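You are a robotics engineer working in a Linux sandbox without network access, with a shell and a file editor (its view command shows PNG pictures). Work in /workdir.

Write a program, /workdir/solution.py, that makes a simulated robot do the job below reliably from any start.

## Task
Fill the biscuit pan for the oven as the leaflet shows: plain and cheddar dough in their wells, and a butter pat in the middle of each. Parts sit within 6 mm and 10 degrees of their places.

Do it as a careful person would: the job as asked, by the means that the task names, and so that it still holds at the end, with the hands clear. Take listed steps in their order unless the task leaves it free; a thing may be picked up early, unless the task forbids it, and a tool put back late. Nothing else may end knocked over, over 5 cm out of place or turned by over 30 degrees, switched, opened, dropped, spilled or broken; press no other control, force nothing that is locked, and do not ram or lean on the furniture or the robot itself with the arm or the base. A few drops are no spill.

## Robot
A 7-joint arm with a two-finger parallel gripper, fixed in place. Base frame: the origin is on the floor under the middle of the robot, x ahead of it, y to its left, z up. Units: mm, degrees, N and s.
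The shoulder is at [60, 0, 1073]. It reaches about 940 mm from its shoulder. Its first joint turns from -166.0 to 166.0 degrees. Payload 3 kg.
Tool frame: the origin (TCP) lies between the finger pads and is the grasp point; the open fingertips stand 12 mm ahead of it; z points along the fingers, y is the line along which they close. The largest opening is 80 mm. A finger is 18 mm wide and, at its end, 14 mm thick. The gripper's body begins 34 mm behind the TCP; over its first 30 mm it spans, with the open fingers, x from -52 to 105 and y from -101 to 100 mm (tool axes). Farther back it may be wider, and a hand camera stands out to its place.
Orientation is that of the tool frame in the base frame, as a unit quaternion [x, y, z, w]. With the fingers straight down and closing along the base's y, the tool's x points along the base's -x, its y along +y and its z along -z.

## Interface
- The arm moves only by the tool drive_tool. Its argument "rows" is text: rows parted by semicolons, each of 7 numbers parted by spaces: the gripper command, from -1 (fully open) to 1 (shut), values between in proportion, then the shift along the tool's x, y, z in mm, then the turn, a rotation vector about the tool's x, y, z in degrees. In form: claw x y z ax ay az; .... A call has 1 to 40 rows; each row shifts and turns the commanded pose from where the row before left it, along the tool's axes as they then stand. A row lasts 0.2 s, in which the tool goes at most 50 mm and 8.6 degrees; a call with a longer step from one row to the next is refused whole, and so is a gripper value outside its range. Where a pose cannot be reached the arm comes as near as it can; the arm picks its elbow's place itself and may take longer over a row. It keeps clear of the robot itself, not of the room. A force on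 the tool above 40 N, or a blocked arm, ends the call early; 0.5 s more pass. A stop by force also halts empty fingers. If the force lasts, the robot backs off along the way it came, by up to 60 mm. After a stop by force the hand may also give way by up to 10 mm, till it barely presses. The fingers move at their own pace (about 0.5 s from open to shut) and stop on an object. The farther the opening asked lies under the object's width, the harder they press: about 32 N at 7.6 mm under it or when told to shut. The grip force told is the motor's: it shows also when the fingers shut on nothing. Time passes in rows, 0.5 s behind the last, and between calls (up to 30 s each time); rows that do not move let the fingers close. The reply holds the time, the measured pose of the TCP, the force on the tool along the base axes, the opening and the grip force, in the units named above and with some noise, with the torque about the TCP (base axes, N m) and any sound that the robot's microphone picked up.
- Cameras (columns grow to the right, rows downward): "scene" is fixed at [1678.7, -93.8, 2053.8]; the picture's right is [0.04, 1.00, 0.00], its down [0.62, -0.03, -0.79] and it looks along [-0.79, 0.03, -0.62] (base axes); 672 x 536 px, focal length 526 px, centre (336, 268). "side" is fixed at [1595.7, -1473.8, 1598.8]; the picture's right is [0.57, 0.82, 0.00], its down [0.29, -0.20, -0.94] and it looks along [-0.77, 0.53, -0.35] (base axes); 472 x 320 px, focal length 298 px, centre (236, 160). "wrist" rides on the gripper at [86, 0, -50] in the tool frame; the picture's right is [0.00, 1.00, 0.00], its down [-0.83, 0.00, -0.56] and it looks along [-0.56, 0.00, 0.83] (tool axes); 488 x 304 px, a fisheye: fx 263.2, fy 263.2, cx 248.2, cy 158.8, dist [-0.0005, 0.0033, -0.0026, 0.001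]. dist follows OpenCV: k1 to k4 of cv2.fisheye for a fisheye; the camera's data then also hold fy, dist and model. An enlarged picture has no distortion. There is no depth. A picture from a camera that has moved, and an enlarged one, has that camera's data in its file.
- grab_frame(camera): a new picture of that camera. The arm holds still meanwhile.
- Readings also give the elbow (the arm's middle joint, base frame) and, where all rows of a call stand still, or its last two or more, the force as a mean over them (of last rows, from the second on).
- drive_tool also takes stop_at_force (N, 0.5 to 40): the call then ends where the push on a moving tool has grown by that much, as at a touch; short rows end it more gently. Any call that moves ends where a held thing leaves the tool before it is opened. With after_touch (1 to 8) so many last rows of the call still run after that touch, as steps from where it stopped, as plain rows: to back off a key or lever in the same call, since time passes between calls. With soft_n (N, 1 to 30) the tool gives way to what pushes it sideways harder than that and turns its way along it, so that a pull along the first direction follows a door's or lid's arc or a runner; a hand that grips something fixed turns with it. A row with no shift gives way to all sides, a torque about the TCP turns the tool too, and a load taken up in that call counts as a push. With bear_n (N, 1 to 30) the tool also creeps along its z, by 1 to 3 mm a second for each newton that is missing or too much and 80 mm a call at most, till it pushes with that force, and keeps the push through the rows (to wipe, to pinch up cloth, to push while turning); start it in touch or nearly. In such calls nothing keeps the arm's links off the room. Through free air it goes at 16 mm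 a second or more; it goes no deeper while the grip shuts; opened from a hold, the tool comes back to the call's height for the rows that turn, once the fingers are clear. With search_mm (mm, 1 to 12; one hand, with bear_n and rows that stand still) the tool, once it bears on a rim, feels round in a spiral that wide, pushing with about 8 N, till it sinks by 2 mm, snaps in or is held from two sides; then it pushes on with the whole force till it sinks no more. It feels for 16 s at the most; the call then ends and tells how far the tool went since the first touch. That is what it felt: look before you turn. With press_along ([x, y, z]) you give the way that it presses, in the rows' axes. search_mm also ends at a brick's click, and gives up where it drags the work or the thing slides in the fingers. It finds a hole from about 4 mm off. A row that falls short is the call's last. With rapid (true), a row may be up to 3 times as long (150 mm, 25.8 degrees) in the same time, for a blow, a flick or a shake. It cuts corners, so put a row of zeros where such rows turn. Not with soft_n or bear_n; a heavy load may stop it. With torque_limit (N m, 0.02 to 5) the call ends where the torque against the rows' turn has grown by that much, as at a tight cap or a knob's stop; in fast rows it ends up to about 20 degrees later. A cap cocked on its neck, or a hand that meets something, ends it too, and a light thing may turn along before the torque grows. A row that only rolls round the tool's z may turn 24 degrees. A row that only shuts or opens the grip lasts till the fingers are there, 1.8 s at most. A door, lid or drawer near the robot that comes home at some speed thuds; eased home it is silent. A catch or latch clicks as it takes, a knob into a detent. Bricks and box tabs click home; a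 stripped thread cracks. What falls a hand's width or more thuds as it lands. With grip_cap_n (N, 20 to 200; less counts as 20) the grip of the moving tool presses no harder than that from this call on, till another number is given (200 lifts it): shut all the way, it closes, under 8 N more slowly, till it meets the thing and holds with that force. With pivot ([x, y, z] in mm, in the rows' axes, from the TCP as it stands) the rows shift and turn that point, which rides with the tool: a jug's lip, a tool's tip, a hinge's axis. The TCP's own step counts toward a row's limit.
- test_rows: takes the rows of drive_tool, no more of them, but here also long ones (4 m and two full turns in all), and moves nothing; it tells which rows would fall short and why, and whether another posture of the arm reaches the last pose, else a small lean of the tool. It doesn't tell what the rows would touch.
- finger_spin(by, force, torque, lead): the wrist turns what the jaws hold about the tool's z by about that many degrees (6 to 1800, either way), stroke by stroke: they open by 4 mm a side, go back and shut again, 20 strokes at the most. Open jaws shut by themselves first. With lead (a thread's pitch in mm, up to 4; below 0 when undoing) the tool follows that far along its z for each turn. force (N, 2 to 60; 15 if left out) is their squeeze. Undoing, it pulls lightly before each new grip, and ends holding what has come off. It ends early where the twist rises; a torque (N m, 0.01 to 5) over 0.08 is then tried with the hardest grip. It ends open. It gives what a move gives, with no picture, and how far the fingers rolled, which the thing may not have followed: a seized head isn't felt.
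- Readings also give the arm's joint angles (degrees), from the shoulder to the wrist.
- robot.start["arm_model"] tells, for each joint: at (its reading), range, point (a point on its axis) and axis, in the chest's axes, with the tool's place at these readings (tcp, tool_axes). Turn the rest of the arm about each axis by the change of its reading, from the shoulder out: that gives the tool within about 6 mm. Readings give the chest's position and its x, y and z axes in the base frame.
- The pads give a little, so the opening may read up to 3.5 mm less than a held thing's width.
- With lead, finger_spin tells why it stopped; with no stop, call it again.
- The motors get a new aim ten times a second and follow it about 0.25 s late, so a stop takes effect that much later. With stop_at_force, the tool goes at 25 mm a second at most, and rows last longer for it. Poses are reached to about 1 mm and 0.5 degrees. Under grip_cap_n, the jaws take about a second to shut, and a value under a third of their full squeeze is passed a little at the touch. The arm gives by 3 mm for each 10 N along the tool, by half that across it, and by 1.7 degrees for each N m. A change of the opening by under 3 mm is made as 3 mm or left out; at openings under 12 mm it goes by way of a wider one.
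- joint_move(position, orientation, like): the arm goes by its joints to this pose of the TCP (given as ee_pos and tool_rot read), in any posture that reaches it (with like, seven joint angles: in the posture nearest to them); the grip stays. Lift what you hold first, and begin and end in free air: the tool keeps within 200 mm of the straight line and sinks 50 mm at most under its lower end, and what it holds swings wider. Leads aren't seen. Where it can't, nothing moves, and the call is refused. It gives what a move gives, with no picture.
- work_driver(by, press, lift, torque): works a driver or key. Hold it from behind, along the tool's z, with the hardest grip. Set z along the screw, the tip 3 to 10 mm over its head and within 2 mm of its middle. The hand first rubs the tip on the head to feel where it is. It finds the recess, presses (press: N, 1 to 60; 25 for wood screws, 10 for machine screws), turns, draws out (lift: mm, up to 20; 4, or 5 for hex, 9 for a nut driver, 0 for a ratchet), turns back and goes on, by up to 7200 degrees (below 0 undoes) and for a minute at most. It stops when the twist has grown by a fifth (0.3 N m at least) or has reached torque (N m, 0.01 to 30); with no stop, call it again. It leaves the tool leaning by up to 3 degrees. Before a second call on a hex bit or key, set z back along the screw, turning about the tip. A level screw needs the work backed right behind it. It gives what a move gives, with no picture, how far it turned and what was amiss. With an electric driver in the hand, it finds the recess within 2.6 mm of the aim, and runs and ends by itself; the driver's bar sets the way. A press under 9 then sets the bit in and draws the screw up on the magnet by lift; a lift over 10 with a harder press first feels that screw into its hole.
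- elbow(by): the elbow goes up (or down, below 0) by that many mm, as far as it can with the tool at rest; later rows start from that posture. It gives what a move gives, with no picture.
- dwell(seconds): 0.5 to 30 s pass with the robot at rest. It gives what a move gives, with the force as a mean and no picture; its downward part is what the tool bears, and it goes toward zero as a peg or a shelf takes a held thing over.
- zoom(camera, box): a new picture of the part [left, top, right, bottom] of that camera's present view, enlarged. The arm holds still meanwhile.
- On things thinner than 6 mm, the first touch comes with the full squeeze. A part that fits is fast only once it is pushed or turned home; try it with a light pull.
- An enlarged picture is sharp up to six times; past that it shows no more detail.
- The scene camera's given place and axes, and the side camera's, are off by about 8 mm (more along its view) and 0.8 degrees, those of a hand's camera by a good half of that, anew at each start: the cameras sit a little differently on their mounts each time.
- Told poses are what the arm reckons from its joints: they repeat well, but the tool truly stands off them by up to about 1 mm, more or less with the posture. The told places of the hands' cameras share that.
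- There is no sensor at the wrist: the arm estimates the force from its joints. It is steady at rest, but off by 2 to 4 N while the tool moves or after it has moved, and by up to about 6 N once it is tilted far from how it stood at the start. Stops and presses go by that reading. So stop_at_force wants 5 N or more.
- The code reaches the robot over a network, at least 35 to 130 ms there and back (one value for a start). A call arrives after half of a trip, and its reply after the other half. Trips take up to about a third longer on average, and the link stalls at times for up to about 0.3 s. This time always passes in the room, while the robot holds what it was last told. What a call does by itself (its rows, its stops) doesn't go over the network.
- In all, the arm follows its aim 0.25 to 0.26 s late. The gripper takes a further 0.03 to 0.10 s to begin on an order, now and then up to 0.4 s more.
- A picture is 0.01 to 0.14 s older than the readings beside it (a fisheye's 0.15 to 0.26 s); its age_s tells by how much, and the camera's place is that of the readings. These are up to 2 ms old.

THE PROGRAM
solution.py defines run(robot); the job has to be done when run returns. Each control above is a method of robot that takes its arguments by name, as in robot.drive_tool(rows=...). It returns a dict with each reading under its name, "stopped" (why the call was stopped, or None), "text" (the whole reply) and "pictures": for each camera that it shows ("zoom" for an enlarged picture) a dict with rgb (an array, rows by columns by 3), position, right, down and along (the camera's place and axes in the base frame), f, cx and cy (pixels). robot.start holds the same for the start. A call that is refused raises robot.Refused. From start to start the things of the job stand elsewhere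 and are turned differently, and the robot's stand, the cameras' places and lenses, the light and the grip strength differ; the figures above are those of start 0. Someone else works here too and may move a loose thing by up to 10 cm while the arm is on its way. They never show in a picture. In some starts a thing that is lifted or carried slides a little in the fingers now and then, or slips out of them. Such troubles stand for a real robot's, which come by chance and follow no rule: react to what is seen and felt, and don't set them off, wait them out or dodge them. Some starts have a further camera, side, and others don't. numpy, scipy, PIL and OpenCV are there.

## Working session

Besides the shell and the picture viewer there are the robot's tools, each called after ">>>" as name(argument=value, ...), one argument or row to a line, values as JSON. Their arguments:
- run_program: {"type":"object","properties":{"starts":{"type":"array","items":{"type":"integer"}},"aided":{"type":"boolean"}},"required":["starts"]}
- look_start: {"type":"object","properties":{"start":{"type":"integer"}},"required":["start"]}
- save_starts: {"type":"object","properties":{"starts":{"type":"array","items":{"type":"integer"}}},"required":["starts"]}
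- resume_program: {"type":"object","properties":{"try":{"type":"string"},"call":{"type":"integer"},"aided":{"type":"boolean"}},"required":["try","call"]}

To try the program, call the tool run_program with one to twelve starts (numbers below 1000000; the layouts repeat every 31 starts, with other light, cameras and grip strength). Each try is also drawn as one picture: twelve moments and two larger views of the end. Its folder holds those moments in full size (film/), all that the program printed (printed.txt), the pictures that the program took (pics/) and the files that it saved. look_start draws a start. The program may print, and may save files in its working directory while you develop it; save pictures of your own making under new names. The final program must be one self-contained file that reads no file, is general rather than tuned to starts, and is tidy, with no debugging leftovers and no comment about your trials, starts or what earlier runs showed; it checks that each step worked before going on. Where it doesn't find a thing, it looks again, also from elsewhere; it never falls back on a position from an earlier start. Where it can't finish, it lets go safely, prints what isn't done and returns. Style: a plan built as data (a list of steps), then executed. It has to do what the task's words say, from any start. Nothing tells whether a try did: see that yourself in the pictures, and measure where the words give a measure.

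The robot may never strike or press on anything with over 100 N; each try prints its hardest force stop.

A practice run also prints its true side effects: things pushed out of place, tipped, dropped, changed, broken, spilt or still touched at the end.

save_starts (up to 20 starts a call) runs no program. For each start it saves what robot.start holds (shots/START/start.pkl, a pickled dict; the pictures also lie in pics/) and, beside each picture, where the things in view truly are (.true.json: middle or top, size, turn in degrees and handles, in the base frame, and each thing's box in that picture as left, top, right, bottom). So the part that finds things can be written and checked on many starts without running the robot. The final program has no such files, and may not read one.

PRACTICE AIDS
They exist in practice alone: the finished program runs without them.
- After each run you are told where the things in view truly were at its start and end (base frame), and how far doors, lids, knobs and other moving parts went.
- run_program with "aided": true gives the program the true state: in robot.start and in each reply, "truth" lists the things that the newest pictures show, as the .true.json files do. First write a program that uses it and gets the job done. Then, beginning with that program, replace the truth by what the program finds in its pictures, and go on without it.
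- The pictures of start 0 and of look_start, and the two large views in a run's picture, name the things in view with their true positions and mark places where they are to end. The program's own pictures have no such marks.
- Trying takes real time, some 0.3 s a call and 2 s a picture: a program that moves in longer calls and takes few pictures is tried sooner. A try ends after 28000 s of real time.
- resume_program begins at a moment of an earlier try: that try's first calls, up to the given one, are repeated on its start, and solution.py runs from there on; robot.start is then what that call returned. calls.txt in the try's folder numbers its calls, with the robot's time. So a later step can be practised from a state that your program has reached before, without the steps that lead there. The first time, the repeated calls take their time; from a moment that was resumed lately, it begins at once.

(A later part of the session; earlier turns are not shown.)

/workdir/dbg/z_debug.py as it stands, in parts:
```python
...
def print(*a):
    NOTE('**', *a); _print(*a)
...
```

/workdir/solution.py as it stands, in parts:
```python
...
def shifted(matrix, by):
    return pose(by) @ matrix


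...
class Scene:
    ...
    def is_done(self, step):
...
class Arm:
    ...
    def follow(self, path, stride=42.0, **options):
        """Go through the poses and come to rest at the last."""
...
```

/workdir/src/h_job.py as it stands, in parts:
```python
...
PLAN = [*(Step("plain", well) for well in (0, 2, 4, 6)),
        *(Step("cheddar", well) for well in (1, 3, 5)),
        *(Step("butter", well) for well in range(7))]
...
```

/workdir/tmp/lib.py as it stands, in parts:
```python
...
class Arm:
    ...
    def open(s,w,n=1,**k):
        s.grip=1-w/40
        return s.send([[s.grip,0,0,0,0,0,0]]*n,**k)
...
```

```bash
cd /workdir && sed -n 900,1395p solution.py
```

```text
    def text(self, rows):
        grip = 1 - 2 * self.opening / FULL_OPENING
        return ";".join(" ".join(f"{value:.4f}" for value in (grip, *row)) for row in rows)

    def drive(self, rows, **options):
        self.state = self.robot.drive_tool(rows=self.text(rows), grip_cap_n=20, **options)

    def follow(self, path, stride=42.0, **options):
        """Go through the poses and come to rest at the last."""
        rows = self.rows(path, stride) + [np.zeros(6)] * 2
        for first in range(0, len(rows), 40):
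            self.drive(rows[first:first + 40], **options)
            stop = self.state["stopped"]
            if stop and "left the tool" in stop and self.holds_something():  # it has only shifted
                nearest = np.argmin([norm(goal - self.tool).sum() for goal in path])
                return self.follow(path[nearest:], stride, **options)
            if stop:
                raise Trouble(stop)
        miss = inverse(path[-1]) @ self.tool
        if norm(miss[:3, 3]) > 3.5 or norm(turn_of(miss)) > 3:
            raise Short(f"the arm ends {norm(miss[:3, 3]):.0f} mm and {norm(turn_of(miss)):.0f} degrees off its goal")

    def twist(self):
        """How far the upper arm is turned out of the posture with the elbow up."""
        return abs(self.state["joint angles"][2])

    def raise_elbow(self):
        if self.twist() > 20:
            self.state = self.robot.elbow(by=200)

    def untwist(self):
        """Go high up and change to the posture with the elbow up."""
        azimuth = bearing(self.tool[:3, 3] - self.shoulder)
        tool = pose([*(self.shoulder + 600 * direction(azimuth))[:2], CLEAR], [0, 0, azimuth]) @ DOWN
        with suppress(Short):
            self.follow([shifted(self.tool, [0, 0, CLEAR - self.tool[2, 3]]), tool])
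        self.state = self.robot.joint_move(position=tool[:3, 3].tolist(),
                                           orientation=Rotation.from_matrix(tool[:3, :3]).as_quat().tolist(),
                                           like=[azimuth, 15, 0, 95, 0, 70, 0])

    def can_reach(self, goal):
        return "short by" not in self.robot.test_rows(rows=self.text(self.rows([goal], 42.0)))["text"]

    def open_to(self, opening):
        self.opening = float(np.clip(opening, 0, FULL_OPENING))
        self.drive([np.zeros(6)])

    def grip(self, width):
        """Shut the fingers a millimetre at a time until they just hold a thing of that width.

        They move by whole millimetres and by three at least, so each step is five out and twice three in.
        A longer step would crush the dough.
        """
        self.open_to(width + 2.5)
        touches = 0
        for _ in range(16):
            last = self.state["width"]
            touches += self.holds_something()
            if self.state["grasp_force"] > GRIP_FORCE or touches == 4 or last < width - 5:
                break
            self.open_to(last + 5)
            for _ in range(2):
                if self.state["width"] > last + 1.5:
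                    self.open_to(self.state["width"] - 2.6)
        if not self.holds_something():
            raise Trouble("the fingers found nothing")

    def holds_something(self):
        return self.state["grasp_force"] > HOLD_FORCE

    def picture(self, point=None, half=0.0):
        """A view from the hand camera: all of it, or enlarged round a point."""
        if point is None:
            picture = self.robot.grab_frame(camera="wrist")["pictures"]["wrist"]
        else:
            camera, limits = self.tool @ self.seat, np.array(self.lens.open.shape[::-1])
            size = min(int(2 * half * self.lens.picture["f"] / norm(point - camera[:3, 3])), limits.min())
            corner = np.clip(self.lens.project(point, camera) - size / 2, 0, limits - size).astype(int)
            picture = self.robot.zoom(camera="wrist", box=[*corner.tolist(), *(corner + size).tolist()])
            picture = picture["pictures"]["zoom"]
        return View(picture, self.tool, self.state["width"])

    def viewpoint(self, target, heading, distance):
        """The upright tool pose from which the hand camera looks at a point, brought within reach."""
        tool = pose(turn=[0, 0, heading]) @ DOWN
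        tool[:3, 3] = target - apply(tool @ self.seat, [0, 0, distance])
        outward = (tool[:3, 3] - self.shoulder) * [1, 1, 0]
        return shifted(tool, outward * (np.clip(norm(outward), *RADII) / norm(outward) - 1))


# ---------------------------------------------------------------- choosing grasps

LEANS = (0, -12, 12, -20, 22, 30, 38, 45, 52)  # about the closing line; the camera rises with it
STRAIGHT_IN = 12  # with more lean than this, a round is first set down nearer and taken anew
GAPS = (5.5, 3.0)  # between each open finger and the piece
GRIP_DEPTH = 2.0  # of the fingertips, under the middle of the piece
RELEASE_GAP, RELEASE_HEIGHT = 2.5, 2.0


@dataclass
class Grasp:
    hold: np.ndarray  # the tool's pose in the piece's frame
    goal: np.ndarray  # where the piece is to be set down
    cost: float
    opening: float = FULL_OPENING


def holds(shape):
    """Tool poses in a piece's frame that close along its y, each with its lean and its cost, cheapest first.

    Where room is short, a piece may be taken nearer its top, and a pat a little askew.
    """
    ways = [(0, -4, 4, 6), (0,), (0, 4)] if shape is ROUND else [(0, -5, 5), (0, -8, 8), (0, 2.5)]
    found = []
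    for lean, offset, skew, higher in product(LEANS, *ways):
        turn = pose(turn=[0, lean, 0]) @ DOWN
        tip = apply(turn, corners(FINGER[0]))[:, 2].min()
        found.append((pose(turn=[skew, 0, 0]) @ shifted(turn, [offset, 0, higher - GRIP_DEPTH - tip]), lean,
                      abs(lean) / 4 + abs(offset) ** 3 / 20 + 3 * abs(skew) + 8 * higher))
    return sorted(found, key=lambda hold: hold[2])


def spins(shape):
    """Turns about a piece's axis that leave it as it is."""
    return np.array([pose(turn=[0, 0, angle]) for angle in range(0, 360, 10 if shape is ROUND else 90)])


def tightness(gap, wanted):
    return np.where(gap > 0, np.maximum(wanted - gap, 0) ** 2, np.inf)


class Planner:
    """Weighs ways to take a piece and to set it down."""

    def __init__(self, arm, scene):
        self.arm, self.scene = arm, scene
        self.failed = []  # tool poses in which something went wrong

    def cost(self, tools, opening, piece, where):
        """How awkward each tool pose is with the piece at that place: infinite where the hand won't fit."""
        cost = tightness(self.arm.spare_reach(tools), 12) / 10
        for tool in self.failed:
            cost += 15 * ((norm((tools - tool)[:, :2, 3]) < 30) & (norm((tools - tool)[:, :3, :3]).max(1) < 0.45))
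        usable = np.isfinite(cost)
        if not usable.any():
            return cost
        points = carried(tools[usable], hand_points(opening))
        low = points[..., 2] < CRUISE
        to_food, to_pan, clutter = np.full((3, *low.shape), [[[np.inf]], [[np.inf]], [[0.0]]])
        to_food[low] = self.scene.food_clearance(points[low], piece)
        to_pan[low] = self.scene.pan_clearance(points[low])
        clutter[low] = self.scene.cluttered(points[low])
        to_leaflet = self.scene.leaflet_clearance(points).min(1) - 1
        floor = max(TABLE, apply(where, piece.shape.hull())[:, 2].min())
        cost[usable] += (tightness(to_food.min(1), 8) + tightness(to_pan.min(1), 5)
                         + tightness(points[..., 2].min(1) - floor - 2, 6) / 3 + 1.5 * np.sort(clutter)[:, -10:].sum(1)
                         + tightness(to_leaflet, 8) + tightness(to_leaflet, 44) / 25)
        return cost

    def turning(self, tools):
        """A slight preference for staying as the hand is."""
        return abs(self.arm.unwound_yaw(tools) - self.arm.unwound_yaw(self.arm.tool)) / 40

    def setting(self, piece, hold, goal, height=RELEASE_HEIGHT):
        """The best pose in which to let go of the piece held like that, and its cost."""
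        places = shifted(goal, [0, 0, height]) @ spins(piece.shape)
        cost = self.cost(places @ hold, piece.shape.width + 2 * RELEASE_GAP, piece, goal)
        cost += tightness(self.scene.food_clearance(apply(places[0], piece.shape.hull()), piece).min(), 2)
        return places[(cost + self.turning(places @ hold)).argmin()], cost.min()

    def grasp(self, piece, seat):
        """The best grasp by which to bring the piece to its seat, or to a vacant spot on the way; or None."""
        def upright(spot):
            return self.setting(piece, choices[0][0], spot)[1]

        choices = holds(piece.shape)
        spots = sorted(self.scene.vacant[piece.shape], key=upright)[:2]
        detour, best = 15 + upright(seat), Grasp(None, None, np.inf)
        for hold, lean, own in choices:
            if own >= best.cost:
                break
            goals = [(seat, 0)] if abs(lean) <= STRAIGHT_IN or piece.shape is PAT else []
            goals += [(spot, detour) for spot in spots if abs(lean) > STRAIGHT_IN]
            onward, goal = min(((extra + self.setting(piece, hold, goal)[1], goal) for goal, extra in goals),
                               key=lambda pair: pair[0], default=(np.inf, None))
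            for gap in GAPS:
                base = own + onward + 3 * (GAPS[0] - gap)
                if base < best.cost:
                    turned, opening = spins(piece.shape) @ hold, piece.shape.width + 2 * gap
                    tools = piece.pose @ turned
                    cost = base + self.cost(tools, opening, piece, piece.pose) + self.turning(tools)
                    if cost.min() < best.cost:
                        best = Grasp(turned[cost.argmin()], goal, cost.min(), opening)
        return best if np.isfinite(best.cost) else None


# ---------------------------------------------------------------- the job

# As on the leaflet: plain in the middle and every other well, cheddar between, then a pat on each.
PLAN = [*(Step("plain", well) for well in (0, 2, 4, 6)),
        *(Step("cheddar", well) for well in (1, 3, 5)),
        *(Step("butter", well) for well in range(7))]
# Where the hand camera looks, in the pan's frame: (x, y, heading, distance).
OVERVIEW = (30, 0, 0, 330)
SURVEY = [(0, 0, -90, 200), (-120, -190, -90, 280), (20, -170, -90, 320), (160, -200, -90, 280),
          (170, -190, 0, 300), (-70, -190, 0, 300), (0, 0, 0, 210), (200, 180, 0, 300),
          (210, 180, 90, 280), (50, 170, 90, 280), (0, 0, 90, 200)]
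SEARCH = [(-120, 120, 90, 320), (-220, -60, 90, 320), (-250, -120, -90, 320), (-150, -330, -90, 320),
          (80, -340, -90, 320), (250, -300, -40, 320), (260, 0, 0, 300), (320, 260, 30, 320), (120, 300, 70, 300)]
ATTEMPTS, SETBACKS = 6, 20  # at most, for one step and for the whole job
TOUCH = 8.0  # N, at which a slow move near the food ends


class Cook:
    def __init__(self, robot):
        self.robot, self.arm, self.scene = robot, Arm(robot), Scene()
        self.planner = Planner(self.arm, self.scene)
        self.mount = self.wood = None  # what the survey learns of the hand camera: its seat and its colours
        self.faults = (Trouble, robot.Refused, ValueError)  # the last from a fit that has nothing to go by
        self.up_to_date, self.setbacks = False, 0
        self.held = self.hold = self.origin = None  # the piece in hand, the tool's pose on it, where it lay

    # ---- moving about

    def outline(self):
        """Points on the hand and on what it holds, in the tool frame."""
        points = hand_points(self.arm.opening)
        return np.vstack([points, apply(inverse(self.hold), self.held.shape.hull())]) if self.held else points

    def raised(self, tool):
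        """The pose, lifted so that the hand and its load pass over everything on the table."""
        return shifted(tool, [0, 0, max(0.0, CRUISE - apply(tool, self.outline())[:, 2].min())])

    def skirting(self, tool):
        """The pose, moved aside so that the hand keeps away from the leaflet."""
        points = self.outline()

        def room(tool):
            return self.scene.leaflet_clearance(apply(tool, points)).min()

        for _ in range(12):
            if room(tool) < 30:
                tool = max((shifted(tool, 6 * way) for way in direction(np.arange(0, 360, 30.0))), key=room)
        return tool

    def rise(self):
        above = self.raised(self.arm.tool)
        if above[2, 3] > self.arm.tool[2, 3] + 3:
            self.arm.follow([above], stride=12)

    def travel(self, goal):
        """Go over everything to above the goal."""
        self.rise()
        self.arm.raise_elbow()
        if self.arm.twist() > 70 and not self.held:
            self.arm.untwist()
        *way, goal = map(self.raised, self.arm.between(self.arm.tool, self.raised(goal), 38))
        self.arm.follow([*map(self.skirting, way), goal])

    def creep(self, *path, stride=5):
        self.arm.follow(path, stride, stop_at_force=TOUCH)

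    # ---- looking

    def look(self, piece=None):
        """A view from the hand camera, enlarged on a piece if one is given."""
        view = self.arm.picture(piece.middle, piece.shape.width / 2 + 22) if piece else self.arm.picture()
        return view.correct(self.mount).classify(self.wood)

    def visit(self, pan, stations):
        """Take a picture from each of the stations that the arm can get to."""
        views = []
        for x, y, heading, distance in stations:
            tool = self.arm.viewpoint(apply(pan, [x, y, PAN_HEIGHT]), bearing(pan[:, 0]) + heading, distance)
            if self.arm.spare_reach(tool) > 0:
                with suppress(Short):
                    self.travel(tool)
                views.append(self.arm.picture().correct(np.eye(4)))
        return views

    def guesses(self):
        """Places where the pan may be: where it was, then what the cameras show as the arm moves round."""
        if self.scene.pan is not None:
            yield self.scene.pan
        middle = self.arm.shoulder + [300, 100, 0]
        for azimuth in (None, 70, 30, -10, -50):
            if azimuth is None:
                views = [View(self.robot.grab_frame(camera="scene")["pictures"]["scene"])]
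            else:
                frame = pose([*self.arm.shoulder[:2], TABLE], [0, 0, azimuth])
                views = self.visit(frame, [(580, 0, 0, 400)])
                views.append(View(self.robot.grab_frame(camera="scene")["pictures"]["scene"]))
            pan, score = best_of(spot_pan(view, middle, 700) for view in views)
            if score > 0.4:
                yield pan

    def find_pan(self):
        """The pan's rough pose, and the view from above that shows it."""
        for guess in self.guesses():
            for view in self.visit(guess, [OVERVIEW]):
                pan = spot_pan(view, guess[:3, 3], 260)[0]
                if fit(PAN, pan, [view], [10, 10, 10, FIXED, FIXED, 5], (14, 8, 4, 2))[1] > 0.7:
                    return pan, view
        raise Trouble("the pan isn't to be seen")

    def survey(self):
        """Look over the table, and farther round it if a piece is missing."""
        for stations in (SURVEY, SEARCH + SURVEY):
            pan, first = self.find_pan()
            views = [first, *self.visit(pan, stations)]
            pan, self.mount, share = calibrate(views, pan)
            if share < 0.7:
                raise Trouble("the views don't agree on the pan")
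            self.wood = wood_colour(views, pan)
            views = [view.classify(self.wood) for view in views]
            if self.scene.update(pan, views, Counter(step.kind for step in PLAN)):
                break
        self.up_to_date = True

    def inspect(self, piece):
        """Measure a piece from close by; tells whether it lay just as was thought."""
        before = piece.pose
        if not self.scene.confirm(piece, [self.look(piece)], 0.6, 0.12):
            raise Trouble("the piece isn't where it was")
        change = inverse(before) @ piece.pose
        return norm(change[:3, 3]) < 2.5 and norm(turn_of(change)) < 6

    def check_neighbours(self, piece, grasp):
        """Measure the pieces next to this one, and see that no other has come where the fingers will go."""
        view = self.look()
        for other in self.scene.pieces:
            if other is not piece and apart(other.pose, piece.pose) < piece.shape.width + other.shape.width:
                self.scene.confirm(other, [view], 0.7, 0.3)
        fingers = apply(piece.pose @ grasp.hold, hand_points(grasp.opening))
        return not self.scene.strangers(view, fingers[fingers[:, 2] < piece.hull()[:, 2].max()]) > 0.2

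    def check_hold(self):
        """See how the piece sits between the fingers now."""
        piece, tool = self.held, self.arm.tool
        piece.pose = tool @ inverse(self.hold)
        view = self.look(piece)
        view.open[:] = 1  # its edges next to the pads are wanted too
        where, share = best_of(fit(piece.shape, piece.pose, [view], [3, 0.3, 3, 1, 6, 1], reaches, axes=tool)
                               for reaches in ((3, 2, 1.5), (6, 4, 2.5, 1.5), (12, 8, 5, 3, 2, 1.5)))
        if share < 0.85 and not self.arm.holds_something():
            raise Trouble("the piece has slipped out")
        change = inverse(piece.pose) @ where
        if share > 0.7 and (norm(change[:3, 3]) > 1.8 or norm(turn_of(change)) > 4):
            piece.pose, self.hold = where, inverse(where) @ tool

    def check_pan(self):
        view = self.look()
        view.blank(view.open, self.held.hull(), 4.0)
        where, share = fit(PAN, self.scene.pan, [view], [3, 3, FIXED, FIXED, FIXED, 2], (6, 3, 2),
                           self.scene.hiding(None))
        if share < 0.5 or apart(where, self.scene.pan) > 3.5:
            raise Trouble("the pan isn't where it was")

    # ---- handling

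    def choose(self, step):
        """The piece to use for a step, with its grasp: a stray one in the pan first, else the easiest."""
        seated = [self.scene.occupant(SHAPES[other.kind], other.well) for other in PLAN if self.scene.is_done(other)]
        free = [piece for piece in self.scene.pieces if piece.kind == step.kind and piece not in seated]
        strays = [piece for piece in free if self.scene.in_pan(piece.pose)]
        for pieces in (strays, free):
            grasps = [(self.planner.grasp(piece, self.scene.seat(step)), piece) for piece in pieces]
            grasps = [(grasp, piece) for grasp, piece in grasps if grasp]
            if grasps:
                return min(grasps, key=lambda pair: pair[0].cost)[1]
        return None

    def approach(self, piece, seat, wary):
        """Bring the open fingers just over the piece, looking until the grasp fits it; returns the grasp."""
        def plan():
            grasp = self.planner.grasp(piece, seat)
            if grasp is None:
                raise Trouble("there is no way to take the piece")
            self.travel(piece.pose @ grasp.hold)
            self.arm.open_to(grasp.opening)
            return grasp

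        grasp = plan()
        for _ in range(4):
            steady = self.inspect(piece)
            if not self.check_neighbours(piece, grasp) and wary:
                raise Trouble("something has come close to the piece")
            grasp = plan()
            if steady:
                self.creep(piece.pose @ pose([0, 0, piece.shape.height / 2 + 9]) @ grasp.hold)
                if self.inspect(piece):
                    return grasp
                grasp = plan()
        raise Trouble("the looks at the piece don't agree")

    def take(self, piece, grasp):
        tool = piece.pose @ grasp.hold
        if not self.arm.can_reach(tool):
            raise Trouble("the piece is out of reach")
        try:
            self.creep(piece.pose @ pose([0, 0, piece.shape.height / 2 + 6]) @ grasp.hold, tool, stride=3)
        except Trouble:
            if norm((self.arm.tool - tool)[:3, 3]) > 4.5:
                raise
            tool = shifted(tool, [0, 0, 3.5])  # a fingertip has met the edge of a board
            self.arm.follow([tool])
        self.held, self.hold, self.origin = piece, inverse(piece.pose) @ tool, piece.pose
        self.arm.grip(piece.shape.width)
        self.rise()
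        if tilt_of(self.origin) < 1 and not self.scene.in_pan(self.origin):
            self.scene.vacant[piece.shape].append(self.origin)

    def set_down(self, goal):
        """Carry the piece in hand to its goal, let go of it there and see how it lies."""
        def place():
            for height in (RELEASE_HEIGHT, RELEASE_HEIGHT + 3):  # higher where the piece has slid up in the fingers
                where, cost = self.planner.setting(piece, self.hold, goal, height)
                if np.isfinite(cost):
                    return where
            raise Trouble("there is no room to set the piece down")

        piece = self.held
        self.travel(place() @ self.hold)
        self.check_hold()
        if self.scene.in_pan(goal):
            self.check_pan()
        where = place()
        self.travel(where @ self.hold)
        over = shifted(where, [0, 0, piece.shape.height / 2])
        self.creep(over @ self.hold)
        self.check_hold()
        self.creep(over @ self.hold, where @ self.hold, stride=3)
        self.release(shifted(where, [0, 0, goal[2, 3] - where[2, 3]]))
        self.inspect(piece)

    def release(self, where):
        self.arm.open_to(self.arm.state["width"] + 2 * RELEASE_GAP)
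        self.held.pose, self.held.views, self.held = where, [], None
        self.rise()

    def let_go(self):
        """Put back whatever is still in the hand."""
        if self.held:
            with suppress(*self.faults):
                if self.arm.holds_something():
                    back = shifted(self.origin, [0, 0, RELEASE_HEIGHT]) @ self.hold
                    self.travel(back)
                    self.creep(back, stride=3)
            with suppress(*self.faults):
                self.release(self.origin)

    def do(self, step):
        """Carry out one step; after any surprise, look over the table and try again."""
        wary = True
        for _ in range(min(ATTEMPTS, SETBACKS - self.setbacks)):
            try:
                fresh = not self.up_to_date
                if fresh:
                    self.survey()
                if self.scene.is_done(step) or step.kind == "butter" and not self.scene.occupant(ROUND, step.well):
                    return
                piece = self.choose(step)
                if piece is None and fresh:
                    return
                if piece is None:
                    raise Trouble("no piece can be taken")
                grasp = self.approach(piece, self.scene.seat(step), wary)
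                self.take(piece, grasp)
                self.set_down(grasp.goal)
            except self.faults as trouble:
                print(f"{step}: {trouble}")
                self.planner.failed.append(self.arm.tool)
                self.let_go()
                self.up_to_date = wary = False
                self.setbacks += 1

    def remaining(self):
        """Look over the table afresh and list the steps that aren't done."""
        for _ in range(2):
            with suppress(*self.faults):
                self.survey()
                break
        return [step for step in PLAN if self.scene.pan is None or not self.scene.is_done(step)]


def run(robot):
    cook, steps = Cook(robot), PLAN
    for _ in range(2):
        for step in steps:
            cook.do(step)
        steps = cook.remaining()
        if not steps:
            print("The pan is filled.")
            return
    print("Not done:", "; ".join(map(str, steps)))
```

View /workdir/runs/035_start3102/film.png

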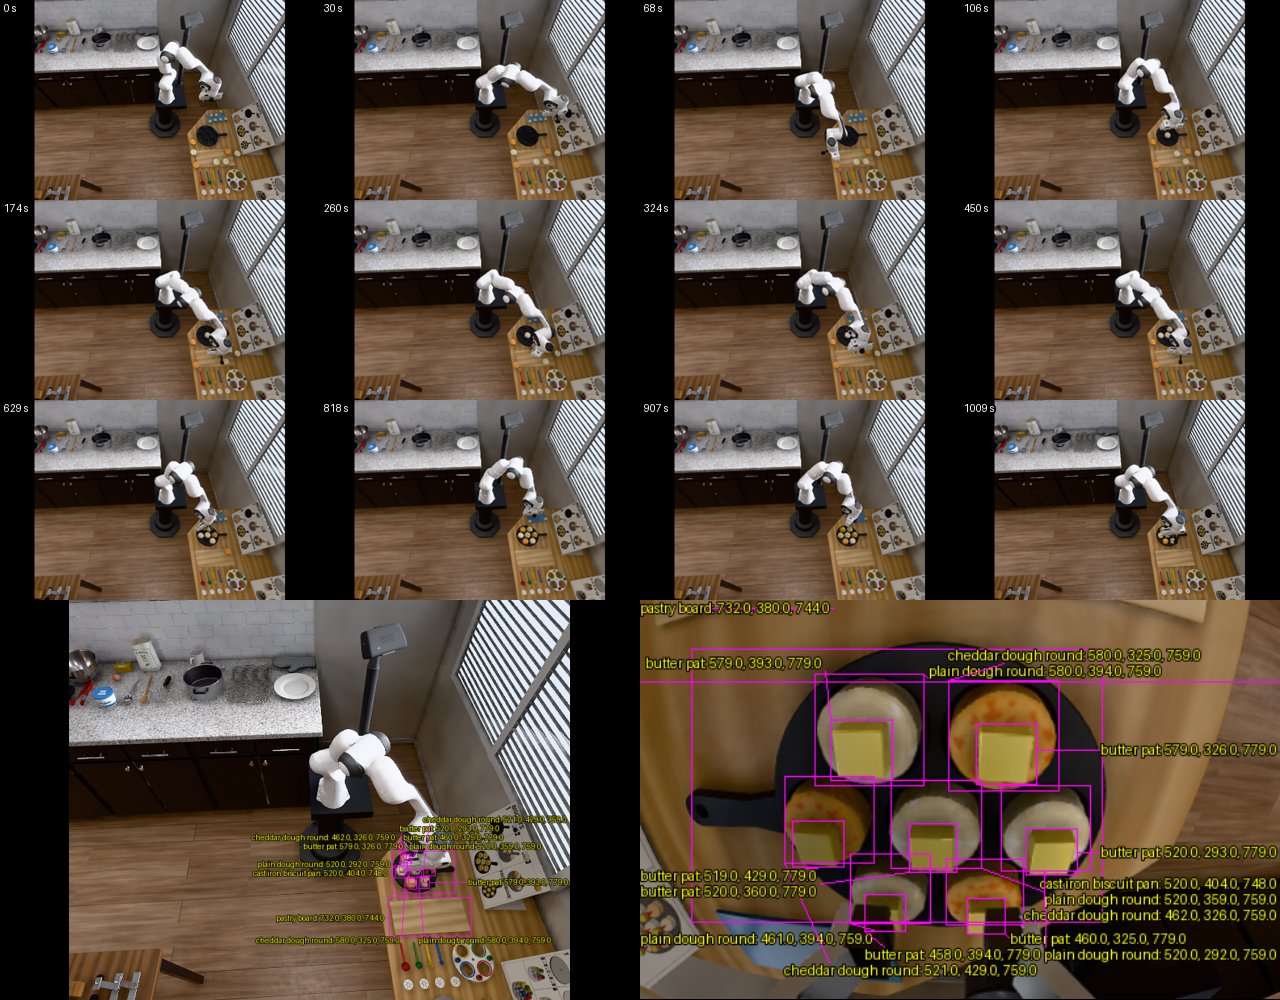

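```bash
cd /workdir && ls src tmp | head -80; cat mk.sh; ls runs/035_start3102/film; cat runs/035_start3102/printed.txt | head -60; tail -3 runs/035_start3102/calls.txt | cut -c1-300; grep -n "def run" -A 14 src/*.py
```

```text
src:
a_base.py
b_view.py
c_fit.py
d_shapes.py
e_scene.py
f_arm.py
g_grasp.py
h_job.py

tmp:
a.png
b.png
dev.py
disc.pkl
ed.py
g.py
lf.py
lf0.png
lf1.png
lib.py
m.py
s166.pkl
sc0.png
sc12.png
sc18.png
sc24.png
sc30.png
sc6.png
t.py
t1.py
t2.py
t3.py
t4.py
t5.py
t6.py
t7.py
t8.py
u1.py
u2.py
v1.py
w0.png
w1.py
w16.png
w2.py
w3.py
w4.py
w5.py
w6.py
x1.py
x2.py
x3.py
y1.py
y2.py
y3.py
y4.py
y5.py
y6.py
z1.py
z2.py
z3.py
z4.py
z5.py
z6.py
z7.py
z8.py
z9.py
#!/bin/bash
cd /workdir; cat src/*.py > solution.py
[ "$1" = final ] || cat dbg/z_debug.py >> solution.py
python3 -c "import ast;ast.parse(open('solution.py').read())"; wc -l solution.py
00_0s.png
01_30s.png
02_68s.png
03_106s.png
04_174s.png
05_260s.png
06_324s.png
07_450s.png
08_629s.png
09_818s.png
10_907s.png
11_1009s.png
plain for well 2: the piece isn't where it was
plain for well 2: stopped in row 5: the held thing left the tool; the commanded pose is now the measured one
cheddar for well 3: stopped in row 6: the held thing left the tool; the commanded pose is now the measured one
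The pan is filled.
744 1006.7 s elbow
745 1008.5 s drive_tool
746 1008.7 s grab_frame
src/h_job.py:290:def run(robot):
src/h_job.py-291-    cook, steps = Cook(robot), PLAN
src/h_job.py-292-    for _ in range(2):
src/h_job.py-293-        for step in steps:
src/h_job.py-294-            cook.do(step)
src/h_job.py-295-        steps = cook.remaining()
src/h_job.py-296-        if not steps:
src/h_job.py-297-            print("The pan is filled.")
src/h_job.py-298-            return
src/h_job.py-299-    print("Not done:", "; ".join(map(str, steps)))
```

```bash
cd /workdir && cp solution.py tmp/solution_035.py && python3 - <<'EOF'
p='src/h_job.py'
s=open(p).read()
old='''        if not steps:
            print("The pan is filled.")
            return
    print("Not done:", "; ".join(map(str, steps)))'''
new='''        if not steps:
            break
    cook.withdraw()
    print("Not done: " + "; ".join(map(str, steps)) if steps else "The pan is filled.")'''
assert s.count(old)==1
s=s.replace(old,new)
old='''        return [step for step in PLAN if self.scene.pan is None or not self.scene.is_done(step)]
'''
new=old+'''
    def withdraw(self):
        """Lift the hand well clear of the food."""
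        with suppress(*self.faults):
            self.arm.follow([shifted(self.arm.tool, [0, 0, 120])])
'''
assert s.count(old)==1
s=s.replace(old,new)
open(p,'w').write(s)
EOF
./mk.sh final && diff tmp/solution_035.py solution.py; md5sum solution.py; python3 -c "print([(s, s%31) for s in (6200,6203,6204,6205,6207,6209,6212,6214,6215,6216)])"
```

```text
1400 solution.py
1384a1385,1389
>     def withdraw(self):
>         """Lift the hand well clear of the food."""
>         with suppress(*self.faults):
>             self.arm.follow([shifted(self.arm.tool, [0, 0, 120])])
> 
1393,1395c1398,1400
<             print("The pan is filled.")
<             return
<     print("Not done:", "; ".join(map(str, steps)))
---
>             break
>     cook.withdraw()
>     print("Not done: " + "; ".join(map(str, steps)) if steps else "The pan is filled.")
229df7f902399f1f03ad364a01c69362  solution.py
[(6200, 0), (6203, 3), (6204, 4), (6205, 5), (6207, 7), (6209, 9), (6212, 12), (6214, 14), (6215, 15), (6216, 16)]
```

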